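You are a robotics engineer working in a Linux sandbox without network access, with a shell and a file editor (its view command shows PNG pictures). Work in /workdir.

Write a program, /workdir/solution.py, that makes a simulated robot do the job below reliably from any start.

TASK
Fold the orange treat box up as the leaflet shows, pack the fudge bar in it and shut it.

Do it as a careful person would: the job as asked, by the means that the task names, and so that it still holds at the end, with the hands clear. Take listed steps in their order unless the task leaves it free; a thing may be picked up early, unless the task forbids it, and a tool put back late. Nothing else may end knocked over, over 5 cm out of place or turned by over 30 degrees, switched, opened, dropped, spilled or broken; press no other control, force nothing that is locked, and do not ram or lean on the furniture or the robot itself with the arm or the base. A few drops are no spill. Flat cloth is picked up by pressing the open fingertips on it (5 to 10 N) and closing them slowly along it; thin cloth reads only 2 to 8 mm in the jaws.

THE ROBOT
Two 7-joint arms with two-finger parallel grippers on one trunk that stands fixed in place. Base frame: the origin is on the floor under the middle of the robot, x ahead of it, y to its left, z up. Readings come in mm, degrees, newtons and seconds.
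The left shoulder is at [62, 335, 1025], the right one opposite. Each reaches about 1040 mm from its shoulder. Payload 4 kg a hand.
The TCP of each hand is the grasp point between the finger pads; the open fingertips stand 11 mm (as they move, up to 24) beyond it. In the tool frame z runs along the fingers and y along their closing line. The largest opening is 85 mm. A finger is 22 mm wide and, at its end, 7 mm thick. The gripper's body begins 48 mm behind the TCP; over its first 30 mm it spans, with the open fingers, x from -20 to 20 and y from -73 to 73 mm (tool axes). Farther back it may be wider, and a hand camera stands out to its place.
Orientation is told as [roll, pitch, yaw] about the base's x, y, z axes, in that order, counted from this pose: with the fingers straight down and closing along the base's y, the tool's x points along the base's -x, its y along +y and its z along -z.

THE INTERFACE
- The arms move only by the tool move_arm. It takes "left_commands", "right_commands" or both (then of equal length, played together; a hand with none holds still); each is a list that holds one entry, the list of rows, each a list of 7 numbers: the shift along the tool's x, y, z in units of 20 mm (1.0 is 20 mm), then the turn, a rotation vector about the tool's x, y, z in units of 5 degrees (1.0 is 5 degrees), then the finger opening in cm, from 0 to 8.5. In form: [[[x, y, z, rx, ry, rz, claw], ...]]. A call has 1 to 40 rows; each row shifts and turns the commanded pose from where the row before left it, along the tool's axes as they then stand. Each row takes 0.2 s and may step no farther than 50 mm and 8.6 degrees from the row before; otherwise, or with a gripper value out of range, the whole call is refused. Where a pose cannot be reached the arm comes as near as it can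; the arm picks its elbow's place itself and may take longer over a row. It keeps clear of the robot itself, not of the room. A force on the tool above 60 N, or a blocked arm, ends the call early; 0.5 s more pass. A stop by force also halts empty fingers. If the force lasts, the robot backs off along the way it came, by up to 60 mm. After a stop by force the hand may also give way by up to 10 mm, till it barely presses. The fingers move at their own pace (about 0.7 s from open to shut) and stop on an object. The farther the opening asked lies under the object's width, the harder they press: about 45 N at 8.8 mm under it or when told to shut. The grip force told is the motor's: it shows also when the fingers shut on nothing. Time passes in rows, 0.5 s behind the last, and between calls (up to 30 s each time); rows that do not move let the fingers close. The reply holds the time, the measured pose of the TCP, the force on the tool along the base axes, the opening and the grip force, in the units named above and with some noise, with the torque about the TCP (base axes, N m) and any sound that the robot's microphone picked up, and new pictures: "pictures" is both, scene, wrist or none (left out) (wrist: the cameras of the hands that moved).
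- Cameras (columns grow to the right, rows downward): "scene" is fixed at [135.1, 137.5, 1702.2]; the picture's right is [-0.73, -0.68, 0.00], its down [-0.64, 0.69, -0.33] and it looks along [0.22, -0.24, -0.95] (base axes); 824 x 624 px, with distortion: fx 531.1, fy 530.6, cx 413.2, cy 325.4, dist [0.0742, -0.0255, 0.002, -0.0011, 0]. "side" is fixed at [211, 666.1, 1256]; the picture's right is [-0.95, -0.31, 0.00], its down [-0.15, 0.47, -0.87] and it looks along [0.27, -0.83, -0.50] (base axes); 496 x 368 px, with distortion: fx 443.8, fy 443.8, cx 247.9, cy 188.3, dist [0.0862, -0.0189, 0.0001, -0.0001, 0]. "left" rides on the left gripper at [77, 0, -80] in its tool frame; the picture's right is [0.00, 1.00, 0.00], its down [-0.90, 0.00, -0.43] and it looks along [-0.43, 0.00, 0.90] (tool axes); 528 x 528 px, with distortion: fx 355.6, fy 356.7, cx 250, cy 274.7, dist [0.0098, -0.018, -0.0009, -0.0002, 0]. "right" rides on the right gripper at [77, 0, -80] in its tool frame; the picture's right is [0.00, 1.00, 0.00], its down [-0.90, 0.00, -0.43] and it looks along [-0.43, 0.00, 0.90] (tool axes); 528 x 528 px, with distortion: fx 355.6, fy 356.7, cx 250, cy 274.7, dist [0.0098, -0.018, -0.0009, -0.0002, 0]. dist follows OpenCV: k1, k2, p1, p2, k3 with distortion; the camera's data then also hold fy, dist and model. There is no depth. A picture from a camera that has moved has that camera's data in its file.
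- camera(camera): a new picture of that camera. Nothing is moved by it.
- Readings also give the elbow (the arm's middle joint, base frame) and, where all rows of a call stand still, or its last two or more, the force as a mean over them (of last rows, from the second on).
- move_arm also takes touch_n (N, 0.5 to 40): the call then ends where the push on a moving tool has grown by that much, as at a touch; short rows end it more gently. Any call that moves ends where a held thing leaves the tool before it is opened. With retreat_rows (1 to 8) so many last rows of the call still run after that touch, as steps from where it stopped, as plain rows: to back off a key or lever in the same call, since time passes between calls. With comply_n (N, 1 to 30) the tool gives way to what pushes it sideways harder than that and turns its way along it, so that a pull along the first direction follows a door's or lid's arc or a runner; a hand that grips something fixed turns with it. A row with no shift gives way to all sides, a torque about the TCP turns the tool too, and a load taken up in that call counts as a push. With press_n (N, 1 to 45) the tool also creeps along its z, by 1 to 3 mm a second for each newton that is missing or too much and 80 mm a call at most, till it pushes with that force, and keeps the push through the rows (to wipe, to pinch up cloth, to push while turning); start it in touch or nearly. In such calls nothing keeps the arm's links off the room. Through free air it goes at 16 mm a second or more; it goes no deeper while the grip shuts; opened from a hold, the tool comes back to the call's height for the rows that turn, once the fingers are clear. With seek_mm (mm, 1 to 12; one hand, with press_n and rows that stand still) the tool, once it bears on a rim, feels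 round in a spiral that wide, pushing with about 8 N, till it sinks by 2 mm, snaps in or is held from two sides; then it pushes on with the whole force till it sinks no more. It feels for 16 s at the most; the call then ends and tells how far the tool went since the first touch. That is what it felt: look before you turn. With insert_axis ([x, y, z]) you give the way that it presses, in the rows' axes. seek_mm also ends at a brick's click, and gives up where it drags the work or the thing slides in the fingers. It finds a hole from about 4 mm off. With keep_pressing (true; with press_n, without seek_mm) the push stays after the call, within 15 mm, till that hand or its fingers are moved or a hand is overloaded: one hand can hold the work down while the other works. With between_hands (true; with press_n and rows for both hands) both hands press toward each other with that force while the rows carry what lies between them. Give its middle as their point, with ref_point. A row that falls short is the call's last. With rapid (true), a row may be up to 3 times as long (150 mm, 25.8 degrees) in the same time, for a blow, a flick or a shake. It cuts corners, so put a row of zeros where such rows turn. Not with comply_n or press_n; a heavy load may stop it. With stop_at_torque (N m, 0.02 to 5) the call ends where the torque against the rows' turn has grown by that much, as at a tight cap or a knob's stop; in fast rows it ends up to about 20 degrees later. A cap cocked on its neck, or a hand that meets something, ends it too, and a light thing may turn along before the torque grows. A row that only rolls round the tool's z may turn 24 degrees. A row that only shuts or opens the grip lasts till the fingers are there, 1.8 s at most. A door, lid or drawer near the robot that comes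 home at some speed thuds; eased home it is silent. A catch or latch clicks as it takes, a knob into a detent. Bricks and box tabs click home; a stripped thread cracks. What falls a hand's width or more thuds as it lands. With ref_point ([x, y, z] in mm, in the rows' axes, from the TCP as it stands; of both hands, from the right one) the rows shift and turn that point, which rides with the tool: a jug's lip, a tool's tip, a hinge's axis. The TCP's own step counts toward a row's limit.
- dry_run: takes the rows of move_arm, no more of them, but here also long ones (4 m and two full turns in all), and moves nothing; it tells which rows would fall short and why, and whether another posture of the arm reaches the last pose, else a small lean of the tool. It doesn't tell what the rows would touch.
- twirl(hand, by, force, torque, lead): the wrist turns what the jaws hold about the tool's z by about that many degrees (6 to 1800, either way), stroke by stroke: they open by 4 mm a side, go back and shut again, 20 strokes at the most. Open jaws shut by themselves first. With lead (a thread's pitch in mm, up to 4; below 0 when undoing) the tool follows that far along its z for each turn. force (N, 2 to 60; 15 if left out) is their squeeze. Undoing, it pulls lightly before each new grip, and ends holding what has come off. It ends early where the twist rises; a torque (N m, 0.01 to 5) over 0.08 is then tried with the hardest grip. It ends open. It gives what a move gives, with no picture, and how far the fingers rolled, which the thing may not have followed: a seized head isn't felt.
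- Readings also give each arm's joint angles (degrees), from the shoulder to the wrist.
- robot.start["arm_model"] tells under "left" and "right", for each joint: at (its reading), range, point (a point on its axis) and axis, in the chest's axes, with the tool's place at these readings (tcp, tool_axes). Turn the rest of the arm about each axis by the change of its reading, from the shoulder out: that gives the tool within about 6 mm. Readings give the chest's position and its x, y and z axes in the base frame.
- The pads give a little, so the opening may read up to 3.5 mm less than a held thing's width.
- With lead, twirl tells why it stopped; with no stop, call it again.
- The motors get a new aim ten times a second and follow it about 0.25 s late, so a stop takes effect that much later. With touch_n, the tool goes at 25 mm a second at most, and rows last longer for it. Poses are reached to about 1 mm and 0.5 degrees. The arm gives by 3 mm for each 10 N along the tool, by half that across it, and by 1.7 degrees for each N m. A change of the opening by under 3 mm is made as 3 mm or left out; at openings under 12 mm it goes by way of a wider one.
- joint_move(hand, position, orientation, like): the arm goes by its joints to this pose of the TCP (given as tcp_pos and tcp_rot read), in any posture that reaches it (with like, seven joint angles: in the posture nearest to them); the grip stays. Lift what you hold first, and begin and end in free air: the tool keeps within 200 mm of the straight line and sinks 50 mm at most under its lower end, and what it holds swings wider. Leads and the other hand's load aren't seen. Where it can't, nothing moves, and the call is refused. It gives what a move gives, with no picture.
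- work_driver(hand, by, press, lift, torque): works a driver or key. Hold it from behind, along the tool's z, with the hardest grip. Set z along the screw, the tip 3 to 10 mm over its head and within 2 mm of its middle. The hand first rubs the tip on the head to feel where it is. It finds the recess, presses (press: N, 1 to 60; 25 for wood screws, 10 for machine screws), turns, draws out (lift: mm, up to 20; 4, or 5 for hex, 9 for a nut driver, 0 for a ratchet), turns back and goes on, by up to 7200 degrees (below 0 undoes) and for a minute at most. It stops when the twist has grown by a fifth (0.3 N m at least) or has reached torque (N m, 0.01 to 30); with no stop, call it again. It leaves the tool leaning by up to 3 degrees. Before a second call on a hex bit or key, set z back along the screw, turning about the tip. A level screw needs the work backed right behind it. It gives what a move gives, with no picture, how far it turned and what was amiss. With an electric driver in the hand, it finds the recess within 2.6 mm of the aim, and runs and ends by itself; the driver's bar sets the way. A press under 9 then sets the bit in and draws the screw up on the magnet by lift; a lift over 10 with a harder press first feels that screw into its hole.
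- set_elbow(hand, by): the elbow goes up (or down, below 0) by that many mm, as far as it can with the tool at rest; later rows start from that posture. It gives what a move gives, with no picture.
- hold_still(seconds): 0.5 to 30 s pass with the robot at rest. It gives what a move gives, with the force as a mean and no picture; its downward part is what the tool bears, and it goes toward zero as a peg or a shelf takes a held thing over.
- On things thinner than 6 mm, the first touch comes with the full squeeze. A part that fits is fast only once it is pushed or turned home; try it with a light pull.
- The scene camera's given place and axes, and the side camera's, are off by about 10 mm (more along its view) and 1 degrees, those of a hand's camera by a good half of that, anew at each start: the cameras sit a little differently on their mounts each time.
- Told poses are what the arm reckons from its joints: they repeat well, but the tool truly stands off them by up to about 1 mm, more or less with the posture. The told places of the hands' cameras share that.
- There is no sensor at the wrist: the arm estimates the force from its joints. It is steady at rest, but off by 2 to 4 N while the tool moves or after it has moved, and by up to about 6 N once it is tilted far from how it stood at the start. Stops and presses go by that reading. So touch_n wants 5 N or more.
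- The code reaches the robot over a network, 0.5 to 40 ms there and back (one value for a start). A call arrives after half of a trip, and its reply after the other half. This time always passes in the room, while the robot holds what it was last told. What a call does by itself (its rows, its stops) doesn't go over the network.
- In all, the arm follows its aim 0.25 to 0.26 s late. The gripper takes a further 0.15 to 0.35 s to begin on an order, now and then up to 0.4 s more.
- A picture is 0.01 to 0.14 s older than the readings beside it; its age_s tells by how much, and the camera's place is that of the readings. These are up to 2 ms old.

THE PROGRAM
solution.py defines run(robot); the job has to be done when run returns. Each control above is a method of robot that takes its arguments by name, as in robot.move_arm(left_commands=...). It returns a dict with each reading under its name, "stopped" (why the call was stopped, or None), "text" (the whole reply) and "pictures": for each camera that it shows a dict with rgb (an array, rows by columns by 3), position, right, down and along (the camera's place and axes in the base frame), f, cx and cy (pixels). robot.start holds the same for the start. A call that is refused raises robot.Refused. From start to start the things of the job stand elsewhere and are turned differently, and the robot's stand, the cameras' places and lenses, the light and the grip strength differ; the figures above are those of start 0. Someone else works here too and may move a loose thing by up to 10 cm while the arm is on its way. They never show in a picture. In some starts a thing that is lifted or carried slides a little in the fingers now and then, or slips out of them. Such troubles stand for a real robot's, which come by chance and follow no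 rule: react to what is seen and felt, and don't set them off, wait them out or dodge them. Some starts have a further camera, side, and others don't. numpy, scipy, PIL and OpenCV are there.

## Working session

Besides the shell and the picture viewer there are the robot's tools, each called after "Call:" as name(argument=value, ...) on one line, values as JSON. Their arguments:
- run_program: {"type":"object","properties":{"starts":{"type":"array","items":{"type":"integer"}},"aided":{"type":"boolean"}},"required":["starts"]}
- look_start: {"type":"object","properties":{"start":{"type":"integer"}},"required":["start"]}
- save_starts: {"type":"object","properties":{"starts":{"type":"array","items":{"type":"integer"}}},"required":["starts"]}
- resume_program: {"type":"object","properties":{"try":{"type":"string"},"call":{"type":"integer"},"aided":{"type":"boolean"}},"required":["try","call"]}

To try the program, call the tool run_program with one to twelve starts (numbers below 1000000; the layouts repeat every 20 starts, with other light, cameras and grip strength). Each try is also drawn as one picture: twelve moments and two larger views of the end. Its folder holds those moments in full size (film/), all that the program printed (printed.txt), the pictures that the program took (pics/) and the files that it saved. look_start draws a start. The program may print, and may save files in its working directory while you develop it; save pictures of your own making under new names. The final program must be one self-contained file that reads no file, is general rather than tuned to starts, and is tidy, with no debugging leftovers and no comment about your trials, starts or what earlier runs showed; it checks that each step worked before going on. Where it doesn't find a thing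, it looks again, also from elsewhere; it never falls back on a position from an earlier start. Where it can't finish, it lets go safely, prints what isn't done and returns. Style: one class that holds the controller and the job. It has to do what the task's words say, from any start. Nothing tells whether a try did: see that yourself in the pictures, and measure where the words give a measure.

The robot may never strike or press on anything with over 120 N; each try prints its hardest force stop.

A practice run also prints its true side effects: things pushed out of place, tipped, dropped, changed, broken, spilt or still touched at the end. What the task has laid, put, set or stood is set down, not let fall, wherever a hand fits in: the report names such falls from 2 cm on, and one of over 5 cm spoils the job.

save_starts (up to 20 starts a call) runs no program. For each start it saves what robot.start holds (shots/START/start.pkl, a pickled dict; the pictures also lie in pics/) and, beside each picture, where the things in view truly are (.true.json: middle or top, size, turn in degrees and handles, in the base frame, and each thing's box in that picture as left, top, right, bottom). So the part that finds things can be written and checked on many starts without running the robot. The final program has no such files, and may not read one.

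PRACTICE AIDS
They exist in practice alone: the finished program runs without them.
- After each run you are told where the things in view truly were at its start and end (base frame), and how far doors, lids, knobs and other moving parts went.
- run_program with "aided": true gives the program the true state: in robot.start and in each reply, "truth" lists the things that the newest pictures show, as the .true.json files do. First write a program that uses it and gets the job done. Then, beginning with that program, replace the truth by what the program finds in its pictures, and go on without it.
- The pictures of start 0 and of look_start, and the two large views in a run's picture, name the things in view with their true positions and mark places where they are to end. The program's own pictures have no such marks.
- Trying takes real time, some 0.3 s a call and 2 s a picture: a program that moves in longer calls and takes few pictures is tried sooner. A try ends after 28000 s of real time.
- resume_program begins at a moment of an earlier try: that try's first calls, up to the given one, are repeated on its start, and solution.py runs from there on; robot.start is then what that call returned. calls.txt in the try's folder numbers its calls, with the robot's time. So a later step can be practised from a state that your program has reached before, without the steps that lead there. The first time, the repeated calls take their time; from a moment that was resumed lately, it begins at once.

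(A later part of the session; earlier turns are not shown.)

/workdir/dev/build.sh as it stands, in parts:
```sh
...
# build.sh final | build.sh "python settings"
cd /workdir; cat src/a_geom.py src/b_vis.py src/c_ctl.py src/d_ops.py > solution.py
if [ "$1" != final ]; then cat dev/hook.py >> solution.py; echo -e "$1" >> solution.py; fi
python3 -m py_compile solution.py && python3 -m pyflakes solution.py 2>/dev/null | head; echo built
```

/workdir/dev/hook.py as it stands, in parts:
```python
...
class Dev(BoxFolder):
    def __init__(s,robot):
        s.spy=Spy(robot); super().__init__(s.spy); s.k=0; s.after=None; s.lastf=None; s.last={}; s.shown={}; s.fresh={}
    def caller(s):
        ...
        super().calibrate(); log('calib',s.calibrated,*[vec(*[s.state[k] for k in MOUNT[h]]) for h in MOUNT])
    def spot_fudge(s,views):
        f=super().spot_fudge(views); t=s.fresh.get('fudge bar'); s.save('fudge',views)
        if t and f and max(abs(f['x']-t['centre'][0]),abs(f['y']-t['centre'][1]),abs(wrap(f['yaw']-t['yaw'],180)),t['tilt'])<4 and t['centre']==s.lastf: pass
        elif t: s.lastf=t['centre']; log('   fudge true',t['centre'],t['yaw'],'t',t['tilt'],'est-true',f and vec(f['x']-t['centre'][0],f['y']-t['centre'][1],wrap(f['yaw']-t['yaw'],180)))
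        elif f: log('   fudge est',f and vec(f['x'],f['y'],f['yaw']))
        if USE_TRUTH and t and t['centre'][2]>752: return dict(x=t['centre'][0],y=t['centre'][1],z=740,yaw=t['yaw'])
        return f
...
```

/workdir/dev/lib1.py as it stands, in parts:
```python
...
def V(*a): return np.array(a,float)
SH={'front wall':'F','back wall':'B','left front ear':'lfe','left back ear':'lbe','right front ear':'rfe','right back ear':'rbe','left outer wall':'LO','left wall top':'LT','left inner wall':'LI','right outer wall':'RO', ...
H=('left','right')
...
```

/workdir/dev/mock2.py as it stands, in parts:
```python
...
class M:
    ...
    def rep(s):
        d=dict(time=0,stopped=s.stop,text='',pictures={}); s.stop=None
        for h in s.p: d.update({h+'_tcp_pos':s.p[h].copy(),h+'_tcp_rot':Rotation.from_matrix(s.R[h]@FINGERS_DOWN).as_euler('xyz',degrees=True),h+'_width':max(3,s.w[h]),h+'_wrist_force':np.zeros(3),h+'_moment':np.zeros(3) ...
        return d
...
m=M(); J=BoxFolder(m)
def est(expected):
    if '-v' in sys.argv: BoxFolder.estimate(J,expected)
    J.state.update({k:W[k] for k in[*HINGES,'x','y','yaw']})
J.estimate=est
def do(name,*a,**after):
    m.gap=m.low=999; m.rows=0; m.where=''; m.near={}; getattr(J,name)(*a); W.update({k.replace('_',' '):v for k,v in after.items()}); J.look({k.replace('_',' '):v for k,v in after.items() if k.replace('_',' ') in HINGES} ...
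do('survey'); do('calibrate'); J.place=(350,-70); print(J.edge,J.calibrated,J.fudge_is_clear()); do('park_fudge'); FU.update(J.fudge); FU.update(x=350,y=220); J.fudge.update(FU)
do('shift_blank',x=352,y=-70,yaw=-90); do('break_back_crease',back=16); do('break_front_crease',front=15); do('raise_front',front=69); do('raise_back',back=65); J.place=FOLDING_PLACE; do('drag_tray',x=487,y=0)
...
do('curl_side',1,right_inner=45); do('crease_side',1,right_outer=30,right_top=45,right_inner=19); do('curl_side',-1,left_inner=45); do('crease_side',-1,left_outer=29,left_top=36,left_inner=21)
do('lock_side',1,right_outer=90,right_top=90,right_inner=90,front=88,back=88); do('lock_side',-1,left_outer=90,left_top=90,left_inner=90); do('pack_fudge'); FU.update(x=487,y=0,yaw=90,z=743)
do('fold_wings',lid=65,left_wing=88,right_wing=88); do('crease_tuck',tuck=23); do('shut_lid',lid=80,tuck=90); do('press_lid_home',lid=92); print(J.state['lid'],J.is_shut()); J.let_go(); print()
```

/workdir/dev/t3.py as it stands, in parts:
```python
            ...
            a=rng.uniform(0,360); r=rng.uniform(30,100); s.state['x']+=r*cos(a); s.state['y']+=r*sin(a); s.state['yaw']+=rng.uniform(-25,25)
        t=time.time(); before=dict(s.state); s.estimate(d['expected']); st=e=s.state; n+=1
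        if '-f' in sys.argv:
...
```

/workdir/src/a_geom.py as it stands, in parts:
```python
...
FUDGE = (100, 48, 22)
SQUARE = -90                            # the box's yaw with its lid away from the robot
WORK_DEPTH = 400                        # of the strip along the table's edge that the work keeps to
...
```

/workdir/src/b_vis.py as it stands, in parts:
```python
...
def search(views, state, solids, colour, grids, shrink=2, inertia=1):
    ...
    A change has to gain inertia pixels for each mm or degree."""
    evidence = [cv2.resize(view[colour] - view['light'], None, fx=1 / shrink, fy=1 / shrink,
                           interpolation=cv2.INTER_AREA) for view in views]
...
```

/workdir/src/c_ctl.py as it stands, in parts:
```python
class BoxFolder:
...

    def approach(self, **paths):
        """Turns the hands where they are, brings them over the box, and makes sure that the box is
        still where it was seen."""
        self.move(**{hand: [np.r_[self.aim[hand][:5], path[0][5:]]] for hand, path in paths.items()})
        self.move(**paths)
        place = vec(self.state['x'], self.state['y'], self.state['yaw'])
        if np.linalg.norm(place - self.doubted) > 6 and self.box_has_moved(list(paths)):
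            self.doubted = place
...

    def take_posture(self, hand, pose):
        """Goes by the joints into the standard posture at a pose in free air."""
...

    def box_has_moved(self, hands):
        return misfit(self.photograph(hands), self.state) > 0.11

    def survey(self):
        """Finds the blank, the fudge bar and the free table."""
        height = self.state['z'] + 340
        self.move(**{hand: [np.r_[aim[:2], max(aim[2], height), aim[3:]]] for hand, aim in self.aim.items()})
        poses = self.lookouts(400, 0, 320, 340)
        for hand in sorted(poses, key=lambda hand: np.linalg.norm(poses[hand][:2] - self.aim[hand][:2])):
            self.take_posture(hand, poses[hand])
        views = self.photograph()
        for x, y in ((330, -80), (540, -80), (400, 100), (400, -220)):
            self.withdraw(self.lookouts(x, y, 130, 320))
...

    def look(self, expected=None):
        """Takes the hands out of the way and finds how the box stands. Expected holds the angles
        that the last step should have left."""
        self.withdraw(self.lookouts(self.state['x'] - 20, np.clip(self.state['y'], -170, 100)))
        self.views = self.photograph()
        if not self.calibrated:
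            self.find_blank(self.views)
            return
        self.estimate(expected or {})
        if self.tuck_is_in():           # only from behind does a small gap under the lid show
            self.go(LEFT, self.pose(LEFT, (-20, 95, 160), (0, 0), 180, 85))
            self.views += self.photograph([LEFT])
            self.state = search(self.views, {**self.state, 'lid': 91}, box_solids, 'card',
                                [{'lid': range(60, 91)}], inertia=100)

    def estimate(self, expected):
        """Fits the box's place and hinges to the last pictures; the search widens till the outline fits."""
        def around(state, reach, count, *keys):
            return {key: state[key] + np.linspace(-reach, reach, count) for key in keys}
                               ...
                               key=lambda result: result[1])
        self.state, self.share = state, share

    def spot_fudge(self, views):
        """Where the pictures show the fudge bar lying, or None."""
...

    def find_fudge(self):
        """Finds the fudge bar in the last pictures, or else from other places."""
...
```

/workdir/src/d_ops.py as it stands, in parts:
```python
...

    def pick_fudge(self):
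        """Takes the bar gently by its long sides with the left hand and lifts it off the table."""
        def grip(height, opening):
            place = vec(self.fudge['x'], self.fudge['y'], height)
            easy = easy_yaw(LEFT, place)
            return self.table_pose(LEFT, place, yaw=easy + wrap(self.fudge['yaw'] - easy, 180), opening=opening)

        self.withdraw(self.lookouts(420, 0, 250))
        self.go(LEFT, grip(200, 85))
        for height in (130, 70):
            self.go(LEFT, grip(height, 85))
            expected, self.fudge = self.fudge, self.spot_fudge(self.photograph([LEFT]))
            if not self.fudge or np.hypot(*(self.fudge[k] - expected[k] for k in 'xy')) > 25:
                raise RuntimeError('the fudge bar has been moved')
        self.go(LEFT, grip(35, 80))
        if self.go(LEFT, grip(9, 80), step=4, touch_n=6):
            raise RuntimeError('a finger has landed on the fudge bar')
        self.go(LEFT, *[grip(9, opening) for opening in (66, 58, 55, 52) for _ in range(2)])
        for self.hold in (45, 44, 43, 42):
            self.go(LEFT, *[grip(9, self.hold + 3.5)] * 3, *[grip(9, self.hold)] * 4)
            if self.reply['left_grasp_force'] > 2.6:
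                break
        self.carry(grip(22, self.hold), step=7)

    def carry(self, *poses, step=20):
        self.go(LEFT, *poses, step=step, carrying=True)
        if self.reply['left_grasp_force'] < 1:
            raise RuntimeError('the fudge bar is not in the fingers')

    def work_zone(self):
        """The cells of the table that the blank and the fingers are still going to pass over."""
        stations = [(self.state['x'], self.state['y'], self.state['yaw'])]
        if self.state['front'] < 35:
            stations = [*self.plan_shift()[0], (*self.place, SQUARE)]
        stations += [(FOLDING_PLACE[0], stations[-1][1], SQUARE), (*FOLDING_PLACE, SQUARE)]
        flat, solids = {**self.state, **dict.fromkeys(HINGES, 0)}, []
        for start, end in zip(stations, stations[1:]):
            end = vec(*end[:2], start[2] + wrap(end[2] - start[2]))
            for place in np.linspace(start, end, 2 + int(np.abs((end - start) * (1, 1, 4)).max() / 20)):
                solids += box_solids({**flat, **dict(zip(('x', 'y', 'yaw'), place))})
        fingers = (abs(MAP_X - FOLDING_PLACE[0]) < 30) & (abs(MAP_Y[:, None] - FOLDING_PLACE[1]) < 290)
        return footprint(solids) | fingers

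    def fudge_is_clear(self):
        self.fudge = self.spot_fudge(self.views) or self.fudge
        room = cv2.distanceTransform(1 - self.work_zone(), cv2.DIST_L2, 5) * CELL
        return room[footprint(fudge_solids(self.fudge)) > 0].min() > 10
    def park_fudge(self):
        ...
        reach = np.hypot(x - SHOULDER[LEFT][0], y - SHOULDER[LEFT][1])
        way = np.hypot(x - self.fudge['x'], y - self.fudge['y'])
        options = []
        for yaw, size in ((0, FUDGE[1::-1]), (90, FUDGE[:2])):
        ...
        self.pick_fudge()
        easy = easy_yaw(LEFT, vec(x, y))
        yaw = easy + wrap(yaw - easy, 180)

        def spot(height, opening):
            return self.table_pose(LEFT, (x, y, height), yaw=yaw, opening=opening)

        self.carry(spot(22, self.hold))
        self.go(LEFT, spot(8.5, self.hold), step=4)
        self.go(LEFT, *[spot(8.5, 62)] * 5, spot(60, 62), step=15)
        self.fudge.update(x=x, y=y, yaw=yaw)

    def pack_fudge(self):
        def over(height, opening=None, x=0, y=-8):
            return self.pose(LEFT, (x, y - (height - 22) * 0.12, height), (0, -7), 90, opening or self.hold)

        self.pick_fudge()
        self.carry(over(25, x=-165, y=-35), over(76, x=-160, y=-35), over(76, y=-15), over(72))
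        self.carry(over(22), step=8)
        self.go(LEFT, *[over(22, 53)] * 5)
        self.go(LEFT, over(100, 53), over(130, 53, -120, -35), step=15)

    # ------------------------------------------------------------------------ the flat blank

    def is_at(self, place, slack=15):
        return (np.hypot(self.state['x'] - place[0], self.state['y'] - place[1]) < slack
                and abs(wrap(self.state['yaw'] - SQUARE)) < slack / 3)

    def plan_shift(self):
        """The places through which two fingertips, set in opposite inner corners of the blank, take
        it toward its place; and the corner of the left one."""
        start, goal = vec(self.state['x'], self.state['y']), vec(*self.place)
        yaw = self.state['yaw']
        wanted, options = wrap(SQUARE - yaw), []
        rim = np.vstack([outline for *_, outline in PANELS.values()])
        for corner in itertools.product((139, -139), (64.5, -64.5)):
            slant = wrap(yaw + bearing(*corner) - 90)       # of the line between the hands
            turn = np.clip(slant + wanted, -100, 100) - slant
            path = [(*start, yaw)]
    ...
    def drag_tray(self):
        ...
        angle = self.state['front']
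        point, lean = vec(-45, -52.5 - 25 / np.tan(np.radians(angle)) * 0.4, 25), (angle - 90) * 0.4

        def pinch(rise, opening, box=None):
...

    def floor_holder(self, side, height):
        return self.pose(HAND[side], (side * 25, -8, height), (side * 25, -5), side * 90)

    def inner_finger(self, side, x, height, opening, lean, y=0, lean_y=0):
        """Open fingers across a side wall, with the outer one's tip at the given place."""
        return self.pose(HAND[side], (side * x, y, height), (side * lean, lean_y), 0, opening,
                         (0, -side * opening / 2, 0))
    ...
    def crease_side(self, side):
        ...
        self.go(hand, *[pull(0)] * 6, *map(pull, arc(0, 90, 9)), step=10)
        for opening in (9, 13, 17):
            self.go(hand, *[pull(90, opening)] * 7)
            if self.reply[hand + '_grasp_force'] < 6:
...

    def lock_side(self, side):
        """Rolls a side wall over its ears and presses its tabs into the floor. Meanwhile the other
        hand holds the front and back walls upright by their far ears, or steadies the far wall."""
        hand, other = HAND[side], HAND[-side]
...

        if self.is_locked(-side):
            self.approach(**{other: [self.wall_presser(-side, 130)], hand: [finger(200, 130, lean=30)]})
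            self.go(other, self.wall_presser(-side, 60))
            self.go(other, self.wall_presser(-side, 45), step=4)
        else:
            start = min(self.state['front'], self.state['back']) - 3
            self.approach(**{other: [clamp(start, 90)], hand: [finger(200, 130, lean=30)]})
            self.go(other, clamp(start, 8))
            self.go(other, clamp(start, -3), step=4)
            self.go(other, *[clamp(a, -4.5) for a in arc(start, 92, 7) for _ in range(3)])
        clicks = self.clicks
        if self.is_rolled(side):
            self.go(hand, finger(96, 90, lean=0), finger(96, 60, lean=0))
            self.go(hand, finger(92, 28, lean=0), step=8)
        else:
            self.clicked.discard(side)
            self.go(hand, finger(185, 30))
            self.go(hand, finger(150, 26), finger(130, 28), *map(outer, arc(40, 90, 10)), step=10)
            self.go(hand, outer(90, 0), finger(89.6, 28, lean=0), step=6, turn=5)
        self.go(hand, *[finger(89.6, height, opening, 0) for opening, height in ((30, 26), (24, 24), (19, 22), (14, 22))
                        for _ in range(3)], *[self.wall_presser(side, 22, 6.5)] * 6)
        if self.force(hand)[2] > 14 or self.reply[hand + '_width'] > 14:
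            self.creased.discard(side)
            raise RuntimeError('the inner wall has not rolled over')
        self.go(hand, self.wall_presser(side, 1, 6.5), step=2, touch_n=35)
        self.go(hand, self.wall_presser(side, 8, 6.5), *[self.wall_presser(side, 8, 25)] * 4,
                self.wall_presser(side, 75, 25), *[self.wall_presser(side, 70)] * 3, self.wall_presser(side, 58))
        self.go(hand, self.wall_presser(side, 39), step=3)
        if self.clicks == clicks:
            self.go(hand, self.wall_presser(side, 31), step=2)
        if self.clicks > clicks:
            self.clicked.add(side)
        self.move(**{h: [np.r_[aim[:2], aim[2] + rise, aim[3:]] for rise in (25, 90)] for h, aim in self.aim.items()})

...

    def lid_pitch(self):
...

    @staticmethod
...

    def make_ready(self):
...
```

```bash
cd /workdir; cat > dev/t.py <<'E'
import sys
src=open('/workdir/dev/mock2.py').read(); exec(src[:src.index("do('survey')")])
J.calibrated=True; J.box_has_moved=lambda h:False
base=dict(x=487,y=0,yaw=-90,front=53,back=48,**{f'{h} {e} ear':87 for h in('left','right') for e in('front','back')},**{'left inner':45})
for x,lean,ly,spin in ((25,25,-5,90),(45,15,-5,90),(45,17,-12,90),(50,18,-5,90),(55,18,-8,90),(55,20,-5,90),(40,15,-15,90)):
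    J.floor_holder=lambda side,height:J.pose(HAND[side],(side*x,-8,height),(side*lean,ly),side*spin)
    out=[]
    for o,t,i,f in((30,45,19,53),(27,35,20,69),(33,52,20,53)):
        W.update(base,**{'right outer':o,'right top':t,'right inner':i,'front':f}); J.state.update(W); J.withdraw(J.lookouts(467,0))
        m.gap=999; m.near={}; J.crease_side(-1); out.append(' '.join(f'{c[1]}-{n}:{c[0]:.0f}' for (h,n),c in m.near.items()))
    print(x,lean,ly,spin,f'gap {m.gap:.0f}',out)
E
python3 dev/t.py
```

```text
25 25 -5 90 gap 37 ['cam-right inner:-4', 'cam-right inner:-12', 'cam-right inner:4']
45 15 -5 90 gap 7 ['cam-right inner:5', 'cam-right inner:4', 'palm-right front ear:9']
45 17 -12 90 gap 32 ['cam-right inner:8 palm-right front ear:3', 'cam-right inner:0', 'palm-right front ear:3']
50 18 -5 90 gap 26 ['palm-right front ear:7', 'cam-right inner:2', 'palm-right front ear:7']
55 18 -8 90 gap 36 ['palm-right front ear:6', 'cam-right inner:4', 'palm-right front ear:6']
55 20 -5 90 gap 41 ['palm-right front ear:8', 'cam-right inner:6', 'palm-right inner:10 palm-right front ear:8']
40 15 -15 90 gap 27 ['cam-right inner:1', 'cam-right inner:1', 'cam-right inner:8']
```

```bash
cd /workdir; grep -E "^\. (309|31[0-3]|32[0-9]|33[0-3]|35[5-9]|36[0-5]) " runs/053_start13/log.txt | sed -E 's/ +/ /g' | grep -E "F\[|w[0-9]" | cut -c1-130
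```

```text
. 309 lock_side:41 l e[1 3 5] F[1 0 8] R e[1 2 8] F[2 1 18] w9/14 | 
. 310 lock_side:42 l e[2 3 5] F[1 0 8] R | 
. 311 lock_side:44 l e[2 3 5] F[1 1 8] R e[-2 0 15] F[0 -2 32] | 
. 312 lock_side:46 l e[2 3 5] F[1 1 7] R e[-2 0 23] F[4 -6 46] | 
. 324 lock_side:25 L e[1 1 4] F[1 1 4] | 
. 325 lock_side:26 L e[1 0 4] F[3 -1 7] w23/2 | 
. 326 lock_side:29 l e[1 0 4] F[4 -2 7] w23/1 R | 
. 327 lock_side:30 l e[2 0 4] F[4 -2 6] w23/2 R e[6 0 18] F[12 -5 35] w41/12 | 
. 328 lock_side:36 R w7/2 | 
. 329 lock_side:41 R e[1 1 3] F[1 1 8] | 
. 330 lock_side:42 R w3/37 | 
. 331 lock_side:44 R e[-2 0 11] F[-1 -2 23] w3/37 | 
. 332 lock_side:46 R e[-5 1 16] F[-3 -3 32] w3/37 | 
. 333 lock_side:49 L R w3/38 | 
. 356 lock_side:26 L e[2 1 4] F[2 -1 8] | 
. 357 lock_side:33 l e[2 1 4] F[2 -1 8] R | 
. 358 lock_side:34 l e[1 1 3] F[2 -2 7] R | 
. 359 lock_side:35 l e[1 1 3] F[1 -2 8] R | 
. 360 lock_side:36 l e[1 1 3] F[2 -2 8] R | 
. 361 lock_side:41 l e[1 1 3] F[2 -2 7] R e[1 0 6] F[1 -2 13] w7/1 | 
. 362 lock_side:42 l e[1 1 3] F[2 -2 8] R | 
. 363 lock_side:44 l e[1 1 3] F[2 -2 7] R F[0 3 3] | 
. 364 lock_side:46 l e[1 1 3] F[1 -2 7] R e[0 1 4] F[0 2 8] | 
```

```bash
cd /workdir; cp -r src dev/src_053; python3 - <<'E'
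def sub(f,a,b,n=1):
    s=open(f).read(); assert s.count(a)==n,(a,s.count(a)); open(f,'w').write(s.replace(a,b))
def between(f,a,b,new):
    s=open(f).read(); i=s.index(a); j=s.index(b,i); open(f,'w').write(s[:i]+new+s[j:])
B='src/b_vis.py'; C='src/c_ctl.py'; D='src/d_ops.py'
sub(B,"""    evidence = [cv2.resize(view[colour] - view['light'], None, fx=1 / shrink, fy=1 / shrink,""",
"""    evidence = [cv2.resize(2 * view[colour] - view['light'] - view['card'], None, fx=1 / shrink, fy=1 / shrink,""")
between(C,"    def approach(self","    def take_posture",'''    def approach(self, **paths):
        """Turns the hands where they are and brings them over the box."""
        self.move(**{hand: [np.r_[self.aim[hand][:5], path[0][5:]]] for hand, path in paths.items()})
        self.move(**paths)
        self.check_box(list(paths))

''')
between(C,"    def box_has_moved","    def survey",'''    def box_has_moved(self, hands):
        return misfit(self.photograph(hands), self.state) > 0.11

    def check_box(self, hands):
        """Makes sure that the box is still where it was seen, unless a full look has just borne that out."""
        place = vec(self.state['x'], self.state['y'], self.state['yaw'])
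        if np.linalg.norm(place - self.doubted) > 6 and self.box_has_moved(hands):
            self.doubted = place
            raise RuntimeError('the box is not where it was seen')
        self.doubted = vec(0, 0, 0)

''')
between(C,"    def look(self","        if self.tuck_is_in():",'''    def look(self, expected=None):
        """Takes the hands out of the way and finds how the box stands. Expected holds the angles
        that the last step should have left."""
        for back, height in ((20, 270), (50, 330), (-10, 270)):
            self.withdraw(self.lookouts(min(self.state['x'] - back, 540), np.clip(self.state['y'], -170, 100),
                                        height=height))
            self.views = self.photograph()
            if not self.calibrated:
                self.find_blank(self.views)
                return
            state, share = self.estimate(expected or {})
            if share > 0.7:
                break
            self.state = {**self.state, **{key: state[key] for key in PLACE}}
        else:
            raise RuntimeError('the box cannot be made out; it may have tipped over')
        self.state = state
''')
sub(C,"        self.state, self.share = state, share\n","        return state, share\n")
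sub(C,'''"""Fits the box's place and hinges to the last pictures; the search widens till the outline fits."""''',
'''"""Fits the box's place and hinges to the last pictures, searching more widely if the outline
        does not fit. Gives the state and the share of the outline that fits."""''')
between(C,"    def spot_fudge","    def find_fudge",'''    def spot_fudge(self, views, level=None):
        """Where the pictures show the fudge bar, or None. One picture needs the level of its underside."""
        state = dict(self.state, z=level or self.state['z'])
        seen = map_table(views, state, FUDGE[2] - 4)
        score, place = match_outline(seen['fudge'], fudge_solids, state, range(-90, 90, 15))
        if score < 0.2:
            return None
        state.update(place)
        levels = [] if level else [{'z': state['z'] + vec(0, 15, 25, 35, 45)}]
        for reach in (12, 6, 3, 2):
            grids = [{key: state[key] + np.linspace(-reach, reach, 7)} for key in PLACE]
            state = search(views, state, fudge_solids, 'fudge', grids, 1)
            state = search(views, dict(state, z=level or self.state['z']), fudge_solids, 'fudge', levels, 1, 25)
        return {key: state[key] for key in (*PLACE, 'z')}

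''')
sub('src/a_geom.py',"SQUARE = -90 ","PLACE = ('x', 'y', 'yaw')\nSQUARE = -90 ")
s=open(D).read().replace("zip(('x', 'y', 'yaw'),","zip(PLACE,"); open(D,'w').write(s)
between(D,"    def pick_fudge","    def work_zone",'''    def pick_fudge(self):
        """Takes the bar gently by its long sides with the left hand and lifts it off the table."""
        def grip(height, opening=68, near=None):
            near = self.aim[LEFT][5] if near is None else near
            return vec(self.fudge['x'], self.fudge['y'], self.fudge['z'] - self.state['z'] + self.table[LEFT] + height,
                       0, 0, near + wrap(self.fudge['yaw'] - near, 180), opening)

        self.find_fudge()
        self.withdraw(self.lookouts(420, 0, 250))
        place = vec(self.fudge['x'], self.fudge['y'])
        yaw, wing = easy_yaw(LEFT, place), self.pose(LEFT, (-116, 52, 0))[:2] - place
        if self.state['back'] > 35 and np.linalg.norm(wing) < 150:      # the camera has to pass the lid
            yaw += wrap(bearing(*wing) - yaw).clip(-125, 125)
        self.go(LEFT, grip(260, 85, yaw))
        for height, slack in ((130, 40), (70, 25), (35, 8)):
            self.go(LEFT, grip(height))
            self.follow_fudge(slack)
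        if self.go(LEFT, grip(33), grip(9), step=4, touch_n=6):
            raise RuntimeError('a finger has met something')
        self.follow_fudge(8)
        self.go(LEFT, grip(9), grip(9, 56))
        for self.hold in np.arange(46.4, 42, -0.2):     # the jaws make fine steps only by way of a wider opening
            self.go(LEFT, grip(9, self.hold + 4), *[grip(9, self.hold)] * 3)
            if self.reply['left_grasp_force'] > 2.8:
                break
        self.carry(grip(22, self.hold), step=7)

    def follow_fudge(self, slack):
        """Corrects the bar's place by a picture of the hand that is coming down on it."""
        seen = self.spot_fudge(self.photograph([LEFT]), self.fudge['z'])
        if not seen or np.hypot(*(seen[key] - self.fudge[key] for key in 'xy')) > slack:
            raise RuntimeError('the fudge bar is not where it was seen')
        self.fudge = seen

    def holds_fudge(self):
        return self.reply['left_grasp_force'] > 1

    def carry(self, *poses, step=20, **options):
        if self.go(LEFT, *poses, step=step, carrying=True, **options) or not self.holds_fudge():
            raise RuntimeError('the fudge bar has met something' if self.holds_fudge() else
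                               'the fudge bar is not in the fingers')

    def set_fudge_down(self):
        spot = self.aim[LEFT]

        def at(height, opening):
            return np.r_[spot[:2], self.table[LEFT] + height, spot[3:6], opening]

        self.go(LEFT, at(8.5, self.hold), step=4)
        self.go(LEFT, *[at(8.5, 62)] * 5, at(60, 62), step=15)

''')
sub(D,"""        fingers = (abs(MAP_X - FOLDING_PLACE[0]) < 30) & (abs(MAP_Y[:, None] - FOLDING_PLACE[1]) < 290)
        return footprint(solids) | fingers
""","""        beyond = MAP_X - FOLDING_PLACE[0]
        hands = (beyond > -30) & (beyond < (200 if self.place == FOLDING_PLACE else 30))
        return footprint(solids) | hands & (abs(MAP_Y[:, None] - FOLDING_PLACE[1]) < 290)
""")
sub(D,"""        way = np.hypot(x - self.fudge['x'], y - self.fudge['y'])
""","""        way = np.hypot(x - self.fudge['x'], y - self.fudge['y']) + 500 * (x > FOLDING_PLACE[0])
""")
between(D,"""        easy = easy_yaw(LEFT, vec(x, y))
        yaw = easy""","    # ------------------------------------------------------------------------ the flat blank",'''        easy = easy_yaw(LEFT, vec(x, y))
        self.carry(self.table_pose(LEFT, (x, y, 22), yaw=easy + wrap(yaw - easy, 180), opening=self.hold))
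        self.set_fudge_down()
        self.fudge.update(x=x, y=y, yaw=yaw)

    def pack_fudge(self):
        """Carries the bar low to the box's left, lifts it over the wall and lowers it as far as the
        hand fits in. If the way is not clear, the bar goes back on the table."""
        def over(height, opening=None, x=0, y=-8):
            return self.pose(LEFT, (x, y - (height - 22) * 0.12, height), (0, -7), 90, opening or self.hold)

        self.pick_fudge()
        start, beside = self.aim[LEFT], over(25, x=-175, y=-55)
        way = [start, np.r_[beside[:3], start[3:]], beside, over(76, x=-160, y=-35), over(76, y=-15), over(72)]
        if self.fudge_offset() < 90:        # it was leaning on the rim
            way = [start, np.r_[start[:2], self.table[LEFT] + 90, start[3:]], over(90), over(72)]
        try:
            self.carry(*way[1:], step=25)
            self.check_box([RIGHT])
            self.carry(over(22), step=5, touch_n=8)
        except RuntimeError:
            if self.holds_fudge():
                reached = np.argmin([np.linalg.norm((pose - self.aim[LEFT])[:6]) for pose in way])
                self.carry(*way[reached::-1])
                self.set_fudge_down()
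            raise
        self.go(LEFT, *[over(22, 53)] * 5)
        self.go(LEFT, over(100, 53), over(130, 53, -120, -35), step=15)

    def fudge_offset(self):
        return np.hypot(self.fudge['x'] - self.state['x'], self.fudge['y'] - self.state['y'])

    def is_packed(self):
        self.find_fudge()
        return self.fudge_offset() < 42 and self.fudge['z'] < self.state['z'] + 20

''')
between(D,"    def is_packed(self):\n        self.fudge = self.spot","    def run(self):","")
sub(D,"""        self.go(LEFT, at(8.5, self.hold), step=4)
        self.go(LEFT, *[at(8.5, 62)] * 5, at(60, 62), step=15)
""","""        self.go(LEFT, at(8.5, self.hold), step=4, touch_n=10)
        height = self.aim[LEFT][2] - self.table[LEFT]
        self.go(LEFT, *[at(height, 62)] * 5, at(height + 50, 62), step=15)
""")
sub(D,"""        self.fudge = self.spot_fudge(self.views) or self.fudge
        room = cv2""","""        self.fudge = self.spot_fudge(self.views, self.state['z']) or self.fudge
        room = cv2""")
between(D,"    def floor_holder","    def inner_finger",'''    def floor_holder(self, side, height):
        """Fingertips on the floor; steeper where the camera has to pass over a raised wall."""
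        x, lean = (50, 19) if self.state[HAND[side] + ' outer'] > 15 else (25, 25)
        return self.pose(HAND[side], (side * x, -8, height), (side * lean, -5), side * 90)

''')
sub(D,"for opening in (9, 13, 17):","for opening in (14, 20):")
sub(D,"*[pull(90, opening)] * 7)","*[pull(90, opening)] * 4)")
between(D,"        if self.is_locked(-side):\n            self.approach","    # ------------------------------------------------------------------------------ the lid",'''        if self.is_locked(-side):
            self.approach(**{other: [self.wall_presser(-side, 130)], hand: [finger(200, 130, lean=30)]})
            self.go(other, self.wall_presser(-side, 60))
            self.go(other, self.wall_presser(-side, 45), step=4)
        else:
            start = min(self.state['front'], self.state['back']) - 3
            self.approach(**{other: [clamp(start, 90)], hand: [finger(200, 130, lean=30)]})
            self.go(other, clamp(start, 8))
            self.go(other, clamp(start, -3), step=4)
            self.go(other, *[clamp(a, -4.5) for a in arc(start, 92, 7) for _ in range(3)])
        self.creased.discard(side)
        self.clicked.discard(side)
        self.go(hand, finger(185, 30))
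        self.go(hand, finger(150, 26), finger(130, 28), *map(outer, arc(40, 90, 10)), step=10)
        self.go(hand, outer(90, 0), finger(89.6, 28, lean=0), step=6, turn=5)
        self.go(hand, *[finger(89.6, height, opening, 0)
                        for opening, height in ((30, 26), (24, 24), (19, 22), (14, 22)) for _ in range(3)])

    def lock_side(self, side):
        """Pinches the rolled wall lightly and strokes down it, which draws the inner wall's tabs into
        their slots; then presses on its top."""
        hand, clicks = HAND[side], self.clicks

        def fingers(height, opening=0):
            return self.wall_presser(side, height, opening)

        if self.is_rolled(side):
            pinch = 2
            self.approach(**{hand: [fingers(130, 38)]})
            self.go(hand, fingers(62, 38))
            self.go(hand, fingers(22, 38), step=5, touch_n=12)
            self.go(hand, *[np.r_[self.aim[hand][:6], 14]] * 3)
        else:
            pinch = 5.5
            self.roll_side(side)
        if self.force(hand)[2] > 14 or self.aim[hand][2] > self.table[hand] + 26:
            raise RuntimeError('a finger has landed on the wall')
        self.go(hand, *[fingers(22, pinch)] * 5)
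        if not 8 < self.reply[hand + '_width'] < 13:
            raise RuntimeError('the inner wall has not rolled over')
        self.go(hand, fingers(1, pinch), step=2, touch_n=40)
        self.go(hand, fingers(8, pinch), *[fingers(8, 25)] * 4, fingers(75, 25), *[fingers(70)] * 4)
        if self.reply[hand + '_width'] > 1.5 and self.reply[hand + '_grasp_force'] > 5:
            raise RuntimeError('the wall has sprung open')
        self.go(hand, fingers(58), fingers(39), step=3)
        if self.clicks == clicks:
            self.go(hand, fingers(31), step=2)
        if self.clicks > clicks:
            self.clicked.add(side)
        self.move(**{h: [np.r_[aim[:2], aim[2] + rise, aim[3:]] for rise in (25, 90)]
                     for h, aim in self.aim.items() if aim[2] < self.table[h] + 150})

''')
sub(D,'''    def lock_side(self, side):
        """Rolls a side wall over its ears and presses its tabs into the floor. Meanwhile the other
        hand holds the front and back walls upright by their far ears, or steadies the far wall."""''',
'''    def roll_side(self, side):
        """Rolls a side wall over its ears. Meanwhile the other hand holds the front and back walls
        upright by their far ears, or steadies the far wall."""''')
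between(D,"    def make_ready","    def until",'''    def make_ready(self):
        """Sees to it that the fudge bar is out of the way and the box stands at its place."""
        while self.place is not None:
            if not self.fudge_is_clear():
                self.attempt('setting the fudge bar aside', self.park_fudge)
            elif self.is_at(self.place):
                return
            elif self.state['front'] < 35:
                self.attempt('turning the blank', self.shift_blank)
            else:
                self.attempt('sliding the box', self.drag_tray)

''')
between(D,"    def pack(self)","    def work(self)",'''    def pack(self):
        while not self.is_packed():
            if not self.is_at(self.place):
                self.make_ready()
            self.attempt('packing the fudge bar', self.pack_fudge)

''')
sub(D,"""            if not self.wings_are_in():
                self.attempt(""","""            if self.lid_pitch() < 15 and not self.is_at(self.place, 25):
                self.attempt('sliding the box', self.drag_tray)
            elif not self.wings_are_in():
                self.attempt(""")
sub(D,"""        point, lean = vec(-45, -52.5 - 25 / np.tan(np.radians(angle)) * 0.4, 25), (angle - 90) * 0.4
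""","""        height = 32 if self.clicked else 25         # above a packed bar
        point, lean = vec(-45, -52.5 - height / np.tan(np.radians(angle)) * 0.4, height), (angle - 90) * 0.4
""")
H='dev/hook.py'
sub(H,"""    def spot_fudge(s,views):
        f=super().spot_fudge(views);""","""    def estimate(s,e):
        st,s.share=super().estimate(e); return st,s.share
    def spot_fudge(s,views,level=None):
        f=super().spot_fudge(views,level);""")
between(H,"        if t and f and max(abs(f['x']","        if USE_TRUTH and t","""        if t and f:
            e=vec(f['x']-t['centre'][0],f['y']-t['centre'][1],f['z']+11-t['centre'][2],wrap(f['yaw']-t['yaw'],180))
            if len(views)==1: log('. 0 follow',e)
            if abs(e).max()>(4 if len(views)==1 else 9) and s.laste!=(t['centre'],len(views)) or t['centre']!=s.lastf: log('   fudge true',t['centre'],t['yaw'],'t',t['tilt'],'err',e,len(views)); s.laste=(t['centre'],len(views))
            s.lastf=t['centre']
        elif t and s.laste!=t['centre']: s.laste=t['centre']; log('   fudge NOT FOUND',t['centre'])
        elif f and not s.spy.T and len(views)==1: log('. 0 follow est',vec(*f.values()))
""")
sub(H,"s.lastf=None;","s.lastf=s.laste=None;")
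sub(H,"f=super().spot_fudge(views,level); t=s.fresh.get('fudge bar'); s.save('fudge',views)","f=super().spot_fudge(views,level); t=s.fresh.get('fudge bar'); (len(views)==1 or not level) and s.save('fudge',views,level=level)")
M='dev/mock2.py'
between(M,"def est(expected):","J.estimate=est","""def est(expected):
    if '-v' in sys.argv: BoxFolder.estimate(J,expected)
    return {**J.state,**{k:W[k] for k in[*HINGES,'x','y','yaw']}},1
""")
sub(M,"h+'_width':max(3,s.w[h])","h+'_width':9.5 if 1<s.w[h]<8 else max(3,s.w[h])")
sub(M,"do('lock_side',-1,","J.clicked={1}; do('lock_side',1); do('lock_side',-1,")
sub(M,"FU.update(x=487,y=0,yaw=90,z=743)","FU.update(x=487,y=0,yaw=90,z=743); J.look(); print(J.is_packed(),J.fudge)")
for f in('t3','t6','t10'):
    s=open(f'dev/{f}.py').read().replace("s.estimate(d['expected'])","s.state,s.share=s.estimate(d['expected'])"); open(f'dev/{f}.py','w').write(s)
E
python3 dev/mock2.py 2>&1 | cut -c1-220; dev/build.sh ""
```

```text
230.0 True False
break_front_crease gap 56@break_front_crease:9 low 17 r:knuck-lid 2@7;
raise_front gap 48@raise_front:15 low 17 r:knuck-lid 2@14;
drag_tray gap 73@drag_tray:10 low 47 l:knuck-lid -16@12; l:knuck-left wing -18@14;
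curl_side(1,) gap 91@curl_side:17 low 27 l:palm-left front ear 11@15;
crease_side(1,) gap 36@crease_side:28 low 28 l:palm-left front ear 11@18;
curl_side(-1,) gap 103@curl_side:17 low 27 r:palm-right front ear 7@15;
crease_side(-1,) gap 30@crease_side:28 low 28 r:palm-right front ear 7@18;
lock_side(1,) gap 44@roll_side:31 low 33 r:knuck-right inner -4@22;
lock_side(-1,) gap 25@roll_side:31 low 33 l:knuck-left inner -3@22;
pack_fudge gap 148@pack_fudge:22 low 36 l:knuck-lid 4@21;
True {'x': np.float64(487.0), 'y': np.float64(1.0), 'yaw': -90.0, 'z': np.float64(735.8461687286195)}
fold_wings gap 10@fold_wings:23 low 85 l:palm-tuck 6@24; r:palm-tuck 6@24;
crease_tuck gap 31@crease_tuck:8 low 57 r:palm-tuck -21@8;
shut_lid gap 11@shut_lid:13 low 63 r:palm-tuck 8@12;
91 True

built
```

```bash
cd /workdir && ls && wc -l src/*.py solution.py && cat dev/build.sh && cat dev/hook.py && cat dev/L
```

```text
__pycache__
dev
pics
runs
shots
solution.py
src
start0
   185 src/a_geom.py
   162 src/b_vis.py
   321 src/c_ctl.py
   672 src/d_ops.py
  1455 solution.py
  2795 total
#!/bin/bash
# build.sh final | build.sh "python settings"
cd /workdir; cat src/a_geom.py src/b_vis.py src/c_ctl.py src/d_ops.py > solution.py
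if [ "$1" != final ]; then cat dev/hook.py >> solution.py; echo -e "$1" >> solution.py; fi
python3 -m py_compile solution.py && python3 -m pyflakes solution.py 2>/dev/null | head; echo built


# ======================================================================= dev hook
import json,sys,time,pickle
np.set_printoptions(precision=1,suppress=True,linewidth=200)
_log=open('log.txt','w')
def log(*a): _log.write(' '.join(str(x) for x in a)+'\n'); _log.flush()
TN={'front':'front wall','back':'back wall','lid':'lid','tuck':'tuck flap'}; AB={'front':'F','back':'B','lid':'lid','tuck':'tk'}
for _h in(LEFT,RIGHT):
    for _a,_b,_c in(('front ear','front ear','fe'),('back ear','back ear','be'),('outer','outer wall','O'),('top','wall top','T'),('inner','inner wall','I'),('wing','lid wing','w')):
        TN[f'{_h} {_a}']=f'{_h} {_b}'; AB[f'{_h} {_a}']=_h[0]+_c
class Spy:
    def __init__(s,r): s.r=r; s.start=r.start; s.Refused=r.Refused; s.n=0; s.T={}; s.seen={}; s.t=0; s.note(r.start)
    def note(s,rep):
        s.seen={t['name']:t for t in rep.get('truth') or []}; s.T.update(s.seen); s.t=rep.get('time',s.t)
    def __getattr__(s,name):
        def f(**k):
            try: rep=getattr(s.r,name)(**k)
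            except s.Refused as e: log('REFUSED',name,str(e)[:200]); raise
            s.n+=1; s.note(rep); return rep
        return f
def true_state(T,st):
    b=T['orange treat box']; A=[(0,0)]; Q=[b['centre'][:2]]
    for k,v in {'front wall':(0,-52.5),'back wall':(0,52.5),'left outer wall':(-88.2,0),'right outer wall':(88.2,0)}.items():
        if 'orange treat box '+k in T: A.append(v); Q.append(T['orange treat box '+k]['pivot'][:2])
    A=np.array(A,float); Q=np.array(Q,float); yaw=b['yaw']
    if len(A)>3:
        a=A-A.mean(0); q=Q-Q.mean(0); y2=bearing((a*q).sum(),(a[:,0]*q[:,1]-a[:,1]*q[:,0]).sum()); yaw+=np.clip(wrap(y2-yaw),-.5,.5)
    c=(Q-A@rotation(0,0,yaw)[:2,:2].T).mean(0); out=dict(st,x=c[0],y=c[1],yaw=yaw)
    for h in HINGES:
        if 'orange treat box '+TN[h] in T: out[h]=T['orange treat box '+TN[h]]['now']
    return out
class Dev(BoxFolder):
    def __init__(s,robot):
        s.spy=Spy(robot); super().__init__(s.spy); s.k=0; s.after=None; s.lastf=s.laste=None; s.last={}; s.shown={}; s.fresh={}
    def caller(s):
        f=sys._getframe(2)
        while f.f_code.co_name in('go','move','carry','approach'): f=f.f_back
        return f'{f.f_code.co_name}:{f.f_lineno-f.f_code.co_firstlineno}'
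    def angles(s,T):
        b=T.get('orange treat box')
        if not b: return ''
        d=rotation(0,0,s.state['yaw']).T@(vec(*b['centre'])-(s.state['x'],s.state['y'],740))
        dy=wrap(b['yaw']-s.state['yaw']); out=f"box[{d[0]:.0f} {d[1]:.0f} {d[2]:.0f}] {dy:.0f} t{b['tilt']} " if max(abs(d[0]),abs(d[1]),abs(d[2]-1.4),abs(dy),b['tilt'])>2.2 else ''
        for h in HINGES:
            t=T.get('orange treat box '+TN[h])
            if t and (abs(t['now']-s.shown.get(h,0))>2.5 or h in FINE): s.shown[h]=t['now']; out+=f"{AB[h]}={t['now']:.{1 if h in FINE else 0}f} "
        return out
    def move(s,left=(),right=(),**k):
        tag=s.caller()
        if tag.split(':')[0] in PICS: k['pictures']='wrist' if PICS[tag.split(':')[0]] else 'both'
        try: return super().move(left,right,**k)
        finally:
            out=f'. {s.spy.n} {tag} '; Rb=rotation(0,0,s.state['yaw']).T
            for h,p in((LEFT,left),(RIGHT,right)):
                F=Rb@s.force(h); e=Rb@(s.measured(h)-s.aim[h])[:3]; j=vec(*s.reply[h+'_joint angles'])
                if len(p) or np.linalg.norm(F)>6:
                    out+=f"{h[0].upper() if len(p) else h[0]}"+(f" e{np.round(e).astype(int)}" if np.linalg.norm(e)>2 else '')+(f" F{np.round(F).astype(int)}" if np.linalg.norm(F)>4 else '')+(f" w{s.reply[h+'_width']:.0f}/{s.reply[h+'_grasp_force']:.0f}" if s.reply[h+'_grasp_force']>1 and s.reply[h+'_width']>1.5 else '')+(f' J{np.round(j).astype(int)}' if (np.abs(j)>vec(165,118,165,140,165,111,168)).any() else '')+' '
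            extra=[l for l in s.reply['text'].split('\n') if l and not any(l.startswith(x) for x in('time','left_','right_','chest','left joints allow','right joints allow'))]
            log(out.replace('[ ','[').replace('  ',' '),'|',s.angles(s.spy.seen) if 'pictures' in k or LIVE else '',*extra)
    def save(s,kind,views,**k):
        s.k+=1
        pickle.dump(dict(kind=kind,task=s.task,call=s.spy.n,state=dict(s.state),truth=dict(s.spy.T),fresh=s.fresh,aim=dict(s.aim),edge=s.edge,table=dict(s.table),fudge=s.fudge,loose=s.loose,after=dict(s.after or s.state),creased=set(s.creased),clicked=set(s.clicked),hold=s.hold,place=s.place,bare=s.bare,white=s.white,views=[dict({a:v[a] for a in('hand','position','right','down','along','f','fy','cx','cy','dist')},n=v['n']) for v in views],**k),open(f'd{s.k:03d}_{kind}.pkl','wb'))
    def photograph(s,hands=(LEFT,RIGHT)):
        V=[]; s.fresh={}
        for h in hands:
            V+=super().photograph([h]); V[-1]['n']=s.spy.n; s.fresh.update(s.spy.seen)
        return V
    def box_has_moved(s,hands):
        V=s.photograph(hands); m=misfit(V,s.state)
        if HOVER or m>0.08: s.save('hover',V)
        b=s.fresh.get('orange treat box')
        if m>0.08 or b and np.hypot(b['centre'][0]-s.state['x'],b['centre'][1]-s.state['y'])>4: log('   HOVER misfit',round(m,2),b and b['centre'])
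        return m>0.11
    def survey(s):
        super().survey(); log('survey edge',s.edge,'table',{h:round(z,1) for h,z in s.table.items()})
    def calibrate(s):
        super().calibrate(); log('calib',s.calibrated,*[vec(*[s.state[k] for k in MOUNT[h]]) for h in MOUNT])
    def estimate(s,e):
        st,s.share=super().estimate(e); return st,s.share
    def spot_fudge(s,views,level=None):
        f=super().spot_fudge(views,level); t=s.fresh.get('fudge bar'); (len(views)==1 or not level) and s.save('fudge',views,level=level)
        if t and f:
            e=vec(f['x']-t['centre'][0],f['y']-t['centre'][1],f['z']+11-t['centre'][2],wrap(f['yaw']-t['yaw'],180))
            if len(views)==1: log('. 0 follow',e)
            if abs(e).max()>(4 if len(views)==1 else 9) and s.laste!=(t['centre'],len(views)) or t['centre']!=s.lastf: log('   fudge true',t['centre'],t['yaw'],'t',t['tilt'],'err',e,len(views)); s.laste=(t['centre'],len(views))
            s.lastf=t['centre']
        elif t and s.laste!=t['centre']: s.laste=t['centre']; log('   fudge NOT FOUND',t['centre'])
        elif f and not s.spy.T and len(views)==1: log('. 0 follow est',vec(*f.values()))
        if USE_TRUTH and t and t['centre'][2]>752: return dict(x=t['centre'][0],y=t['centre'][1],z=740,yaw=t['yaw'])
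        return f
    def look(s,expected=None):
        old=dict(s.state); super().look(expected); new=s.after=s.state; s.state=old; s.save('look',s.views,expected=expected or {}); s.state=new; s.after=None
        est=s.state; txt=''
        if 'orange treat box' in s.fresh:
            tr=true_state({**s.spy.T,**s.fresh},est); tr.update({k:v for k,v in true_state(s.fresh,est).items() if k in('x','y','yaw')})
            txt=f"TRUE {tr['x']:.0f} {tr['y']:.0f} {tr['yaw']:.0f} t{s.fresh['orange treat box']['tilt']} "+' '.join(f'{AB[h]}={tr[h]:.0f}' for h in HINGES if abs(tr[h]-s.last.get(h,0))>2.5); s.last=tr
            txt+=f" ERR {vec(est['x']-tr['x'],est['y']-tr['y'],wrap(est['yaw']-tr['yaw']))} "+' '.join(f'{AB[h]}{est[h]-tr[h]:+.0f}' for h in HINGES if abs(est[h]-tr[h])>(4 if h in('front','back','lid','tuck') else 10))
            if USE_TRUTH: s.state=tr
        else: txt=f"EST {est['x']:.0f} {est['y']:.0f} {est['yaw']:.0f} "+' '.join(f'{AB[h]}={est[h]:.0f}' for h in HINGES if abs(est[h])>2.5)
        log(f'LOOK {s.spy.n} t{s.spy.t:.0f} [{s.task}]',txt,f"q{getattr(s,'share',0):.2f}")
        if STOP and STOP(s): raise SystemExit
def print(*a): log('PRINT',*a); __builtins__['print'](*a) if isinstance(__builtins__,dict) else __builtins__.print(*a)
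def run(robot):
    d=Dev(robot)
    if SAVED:
        d.state.update(SAVED['state']); d.edge=SAVED['edge']; d.table=SAVED.get('table',{LEFT:740.,RIGHT:739.6}); d.fudge=SAVED.get('fudge'); d.calibrated=True; d.bare=np.uint8((MAP_X>d.edge)&(MAP_X<d.edge+400)&(abs(MAP_Y[:,None])<340)); d.__dict__.update({k:SAVED[k] for k in('loose','creased','clicked','hold') if k in SAVED})
        for h,k in((LEFT,1),(RIGHT,-1)):
            d.aim[h][6]=min(85,round(d.reply[h+'_width'])); d.aim[h][5]=easy_yaw(h,vec(*d.reply[h+'_tcp_pos']))-k*d.reply[h+'_joint angles'][6]
        d.read_aims()
    try: d.run()
    except SystemExit: pass
    log('END',d.task,d.spy.n,'calls')
SAVED=None; FINE=(); PICS={}; LIVE=False; HOVER=False; USE_TRUTH=False; STOP=None
#!/bin/bash
# L [pattern] [run] : show log lines
d=$(ls -d /workdir/runs/${2:-}* | sort -V | tail -1); echo $d
grep -E "${1:-^[^.]}" $d/log.txt | grep -vE '^\. [0-9]+ [a-z_]+:[0-9]+ (L |R |L R ) ?\| *$' | sed -E 's/  +/ /g; s/; the commanded pose.*//; s/np.float64//g' | cut -c1-${3:-220}
```

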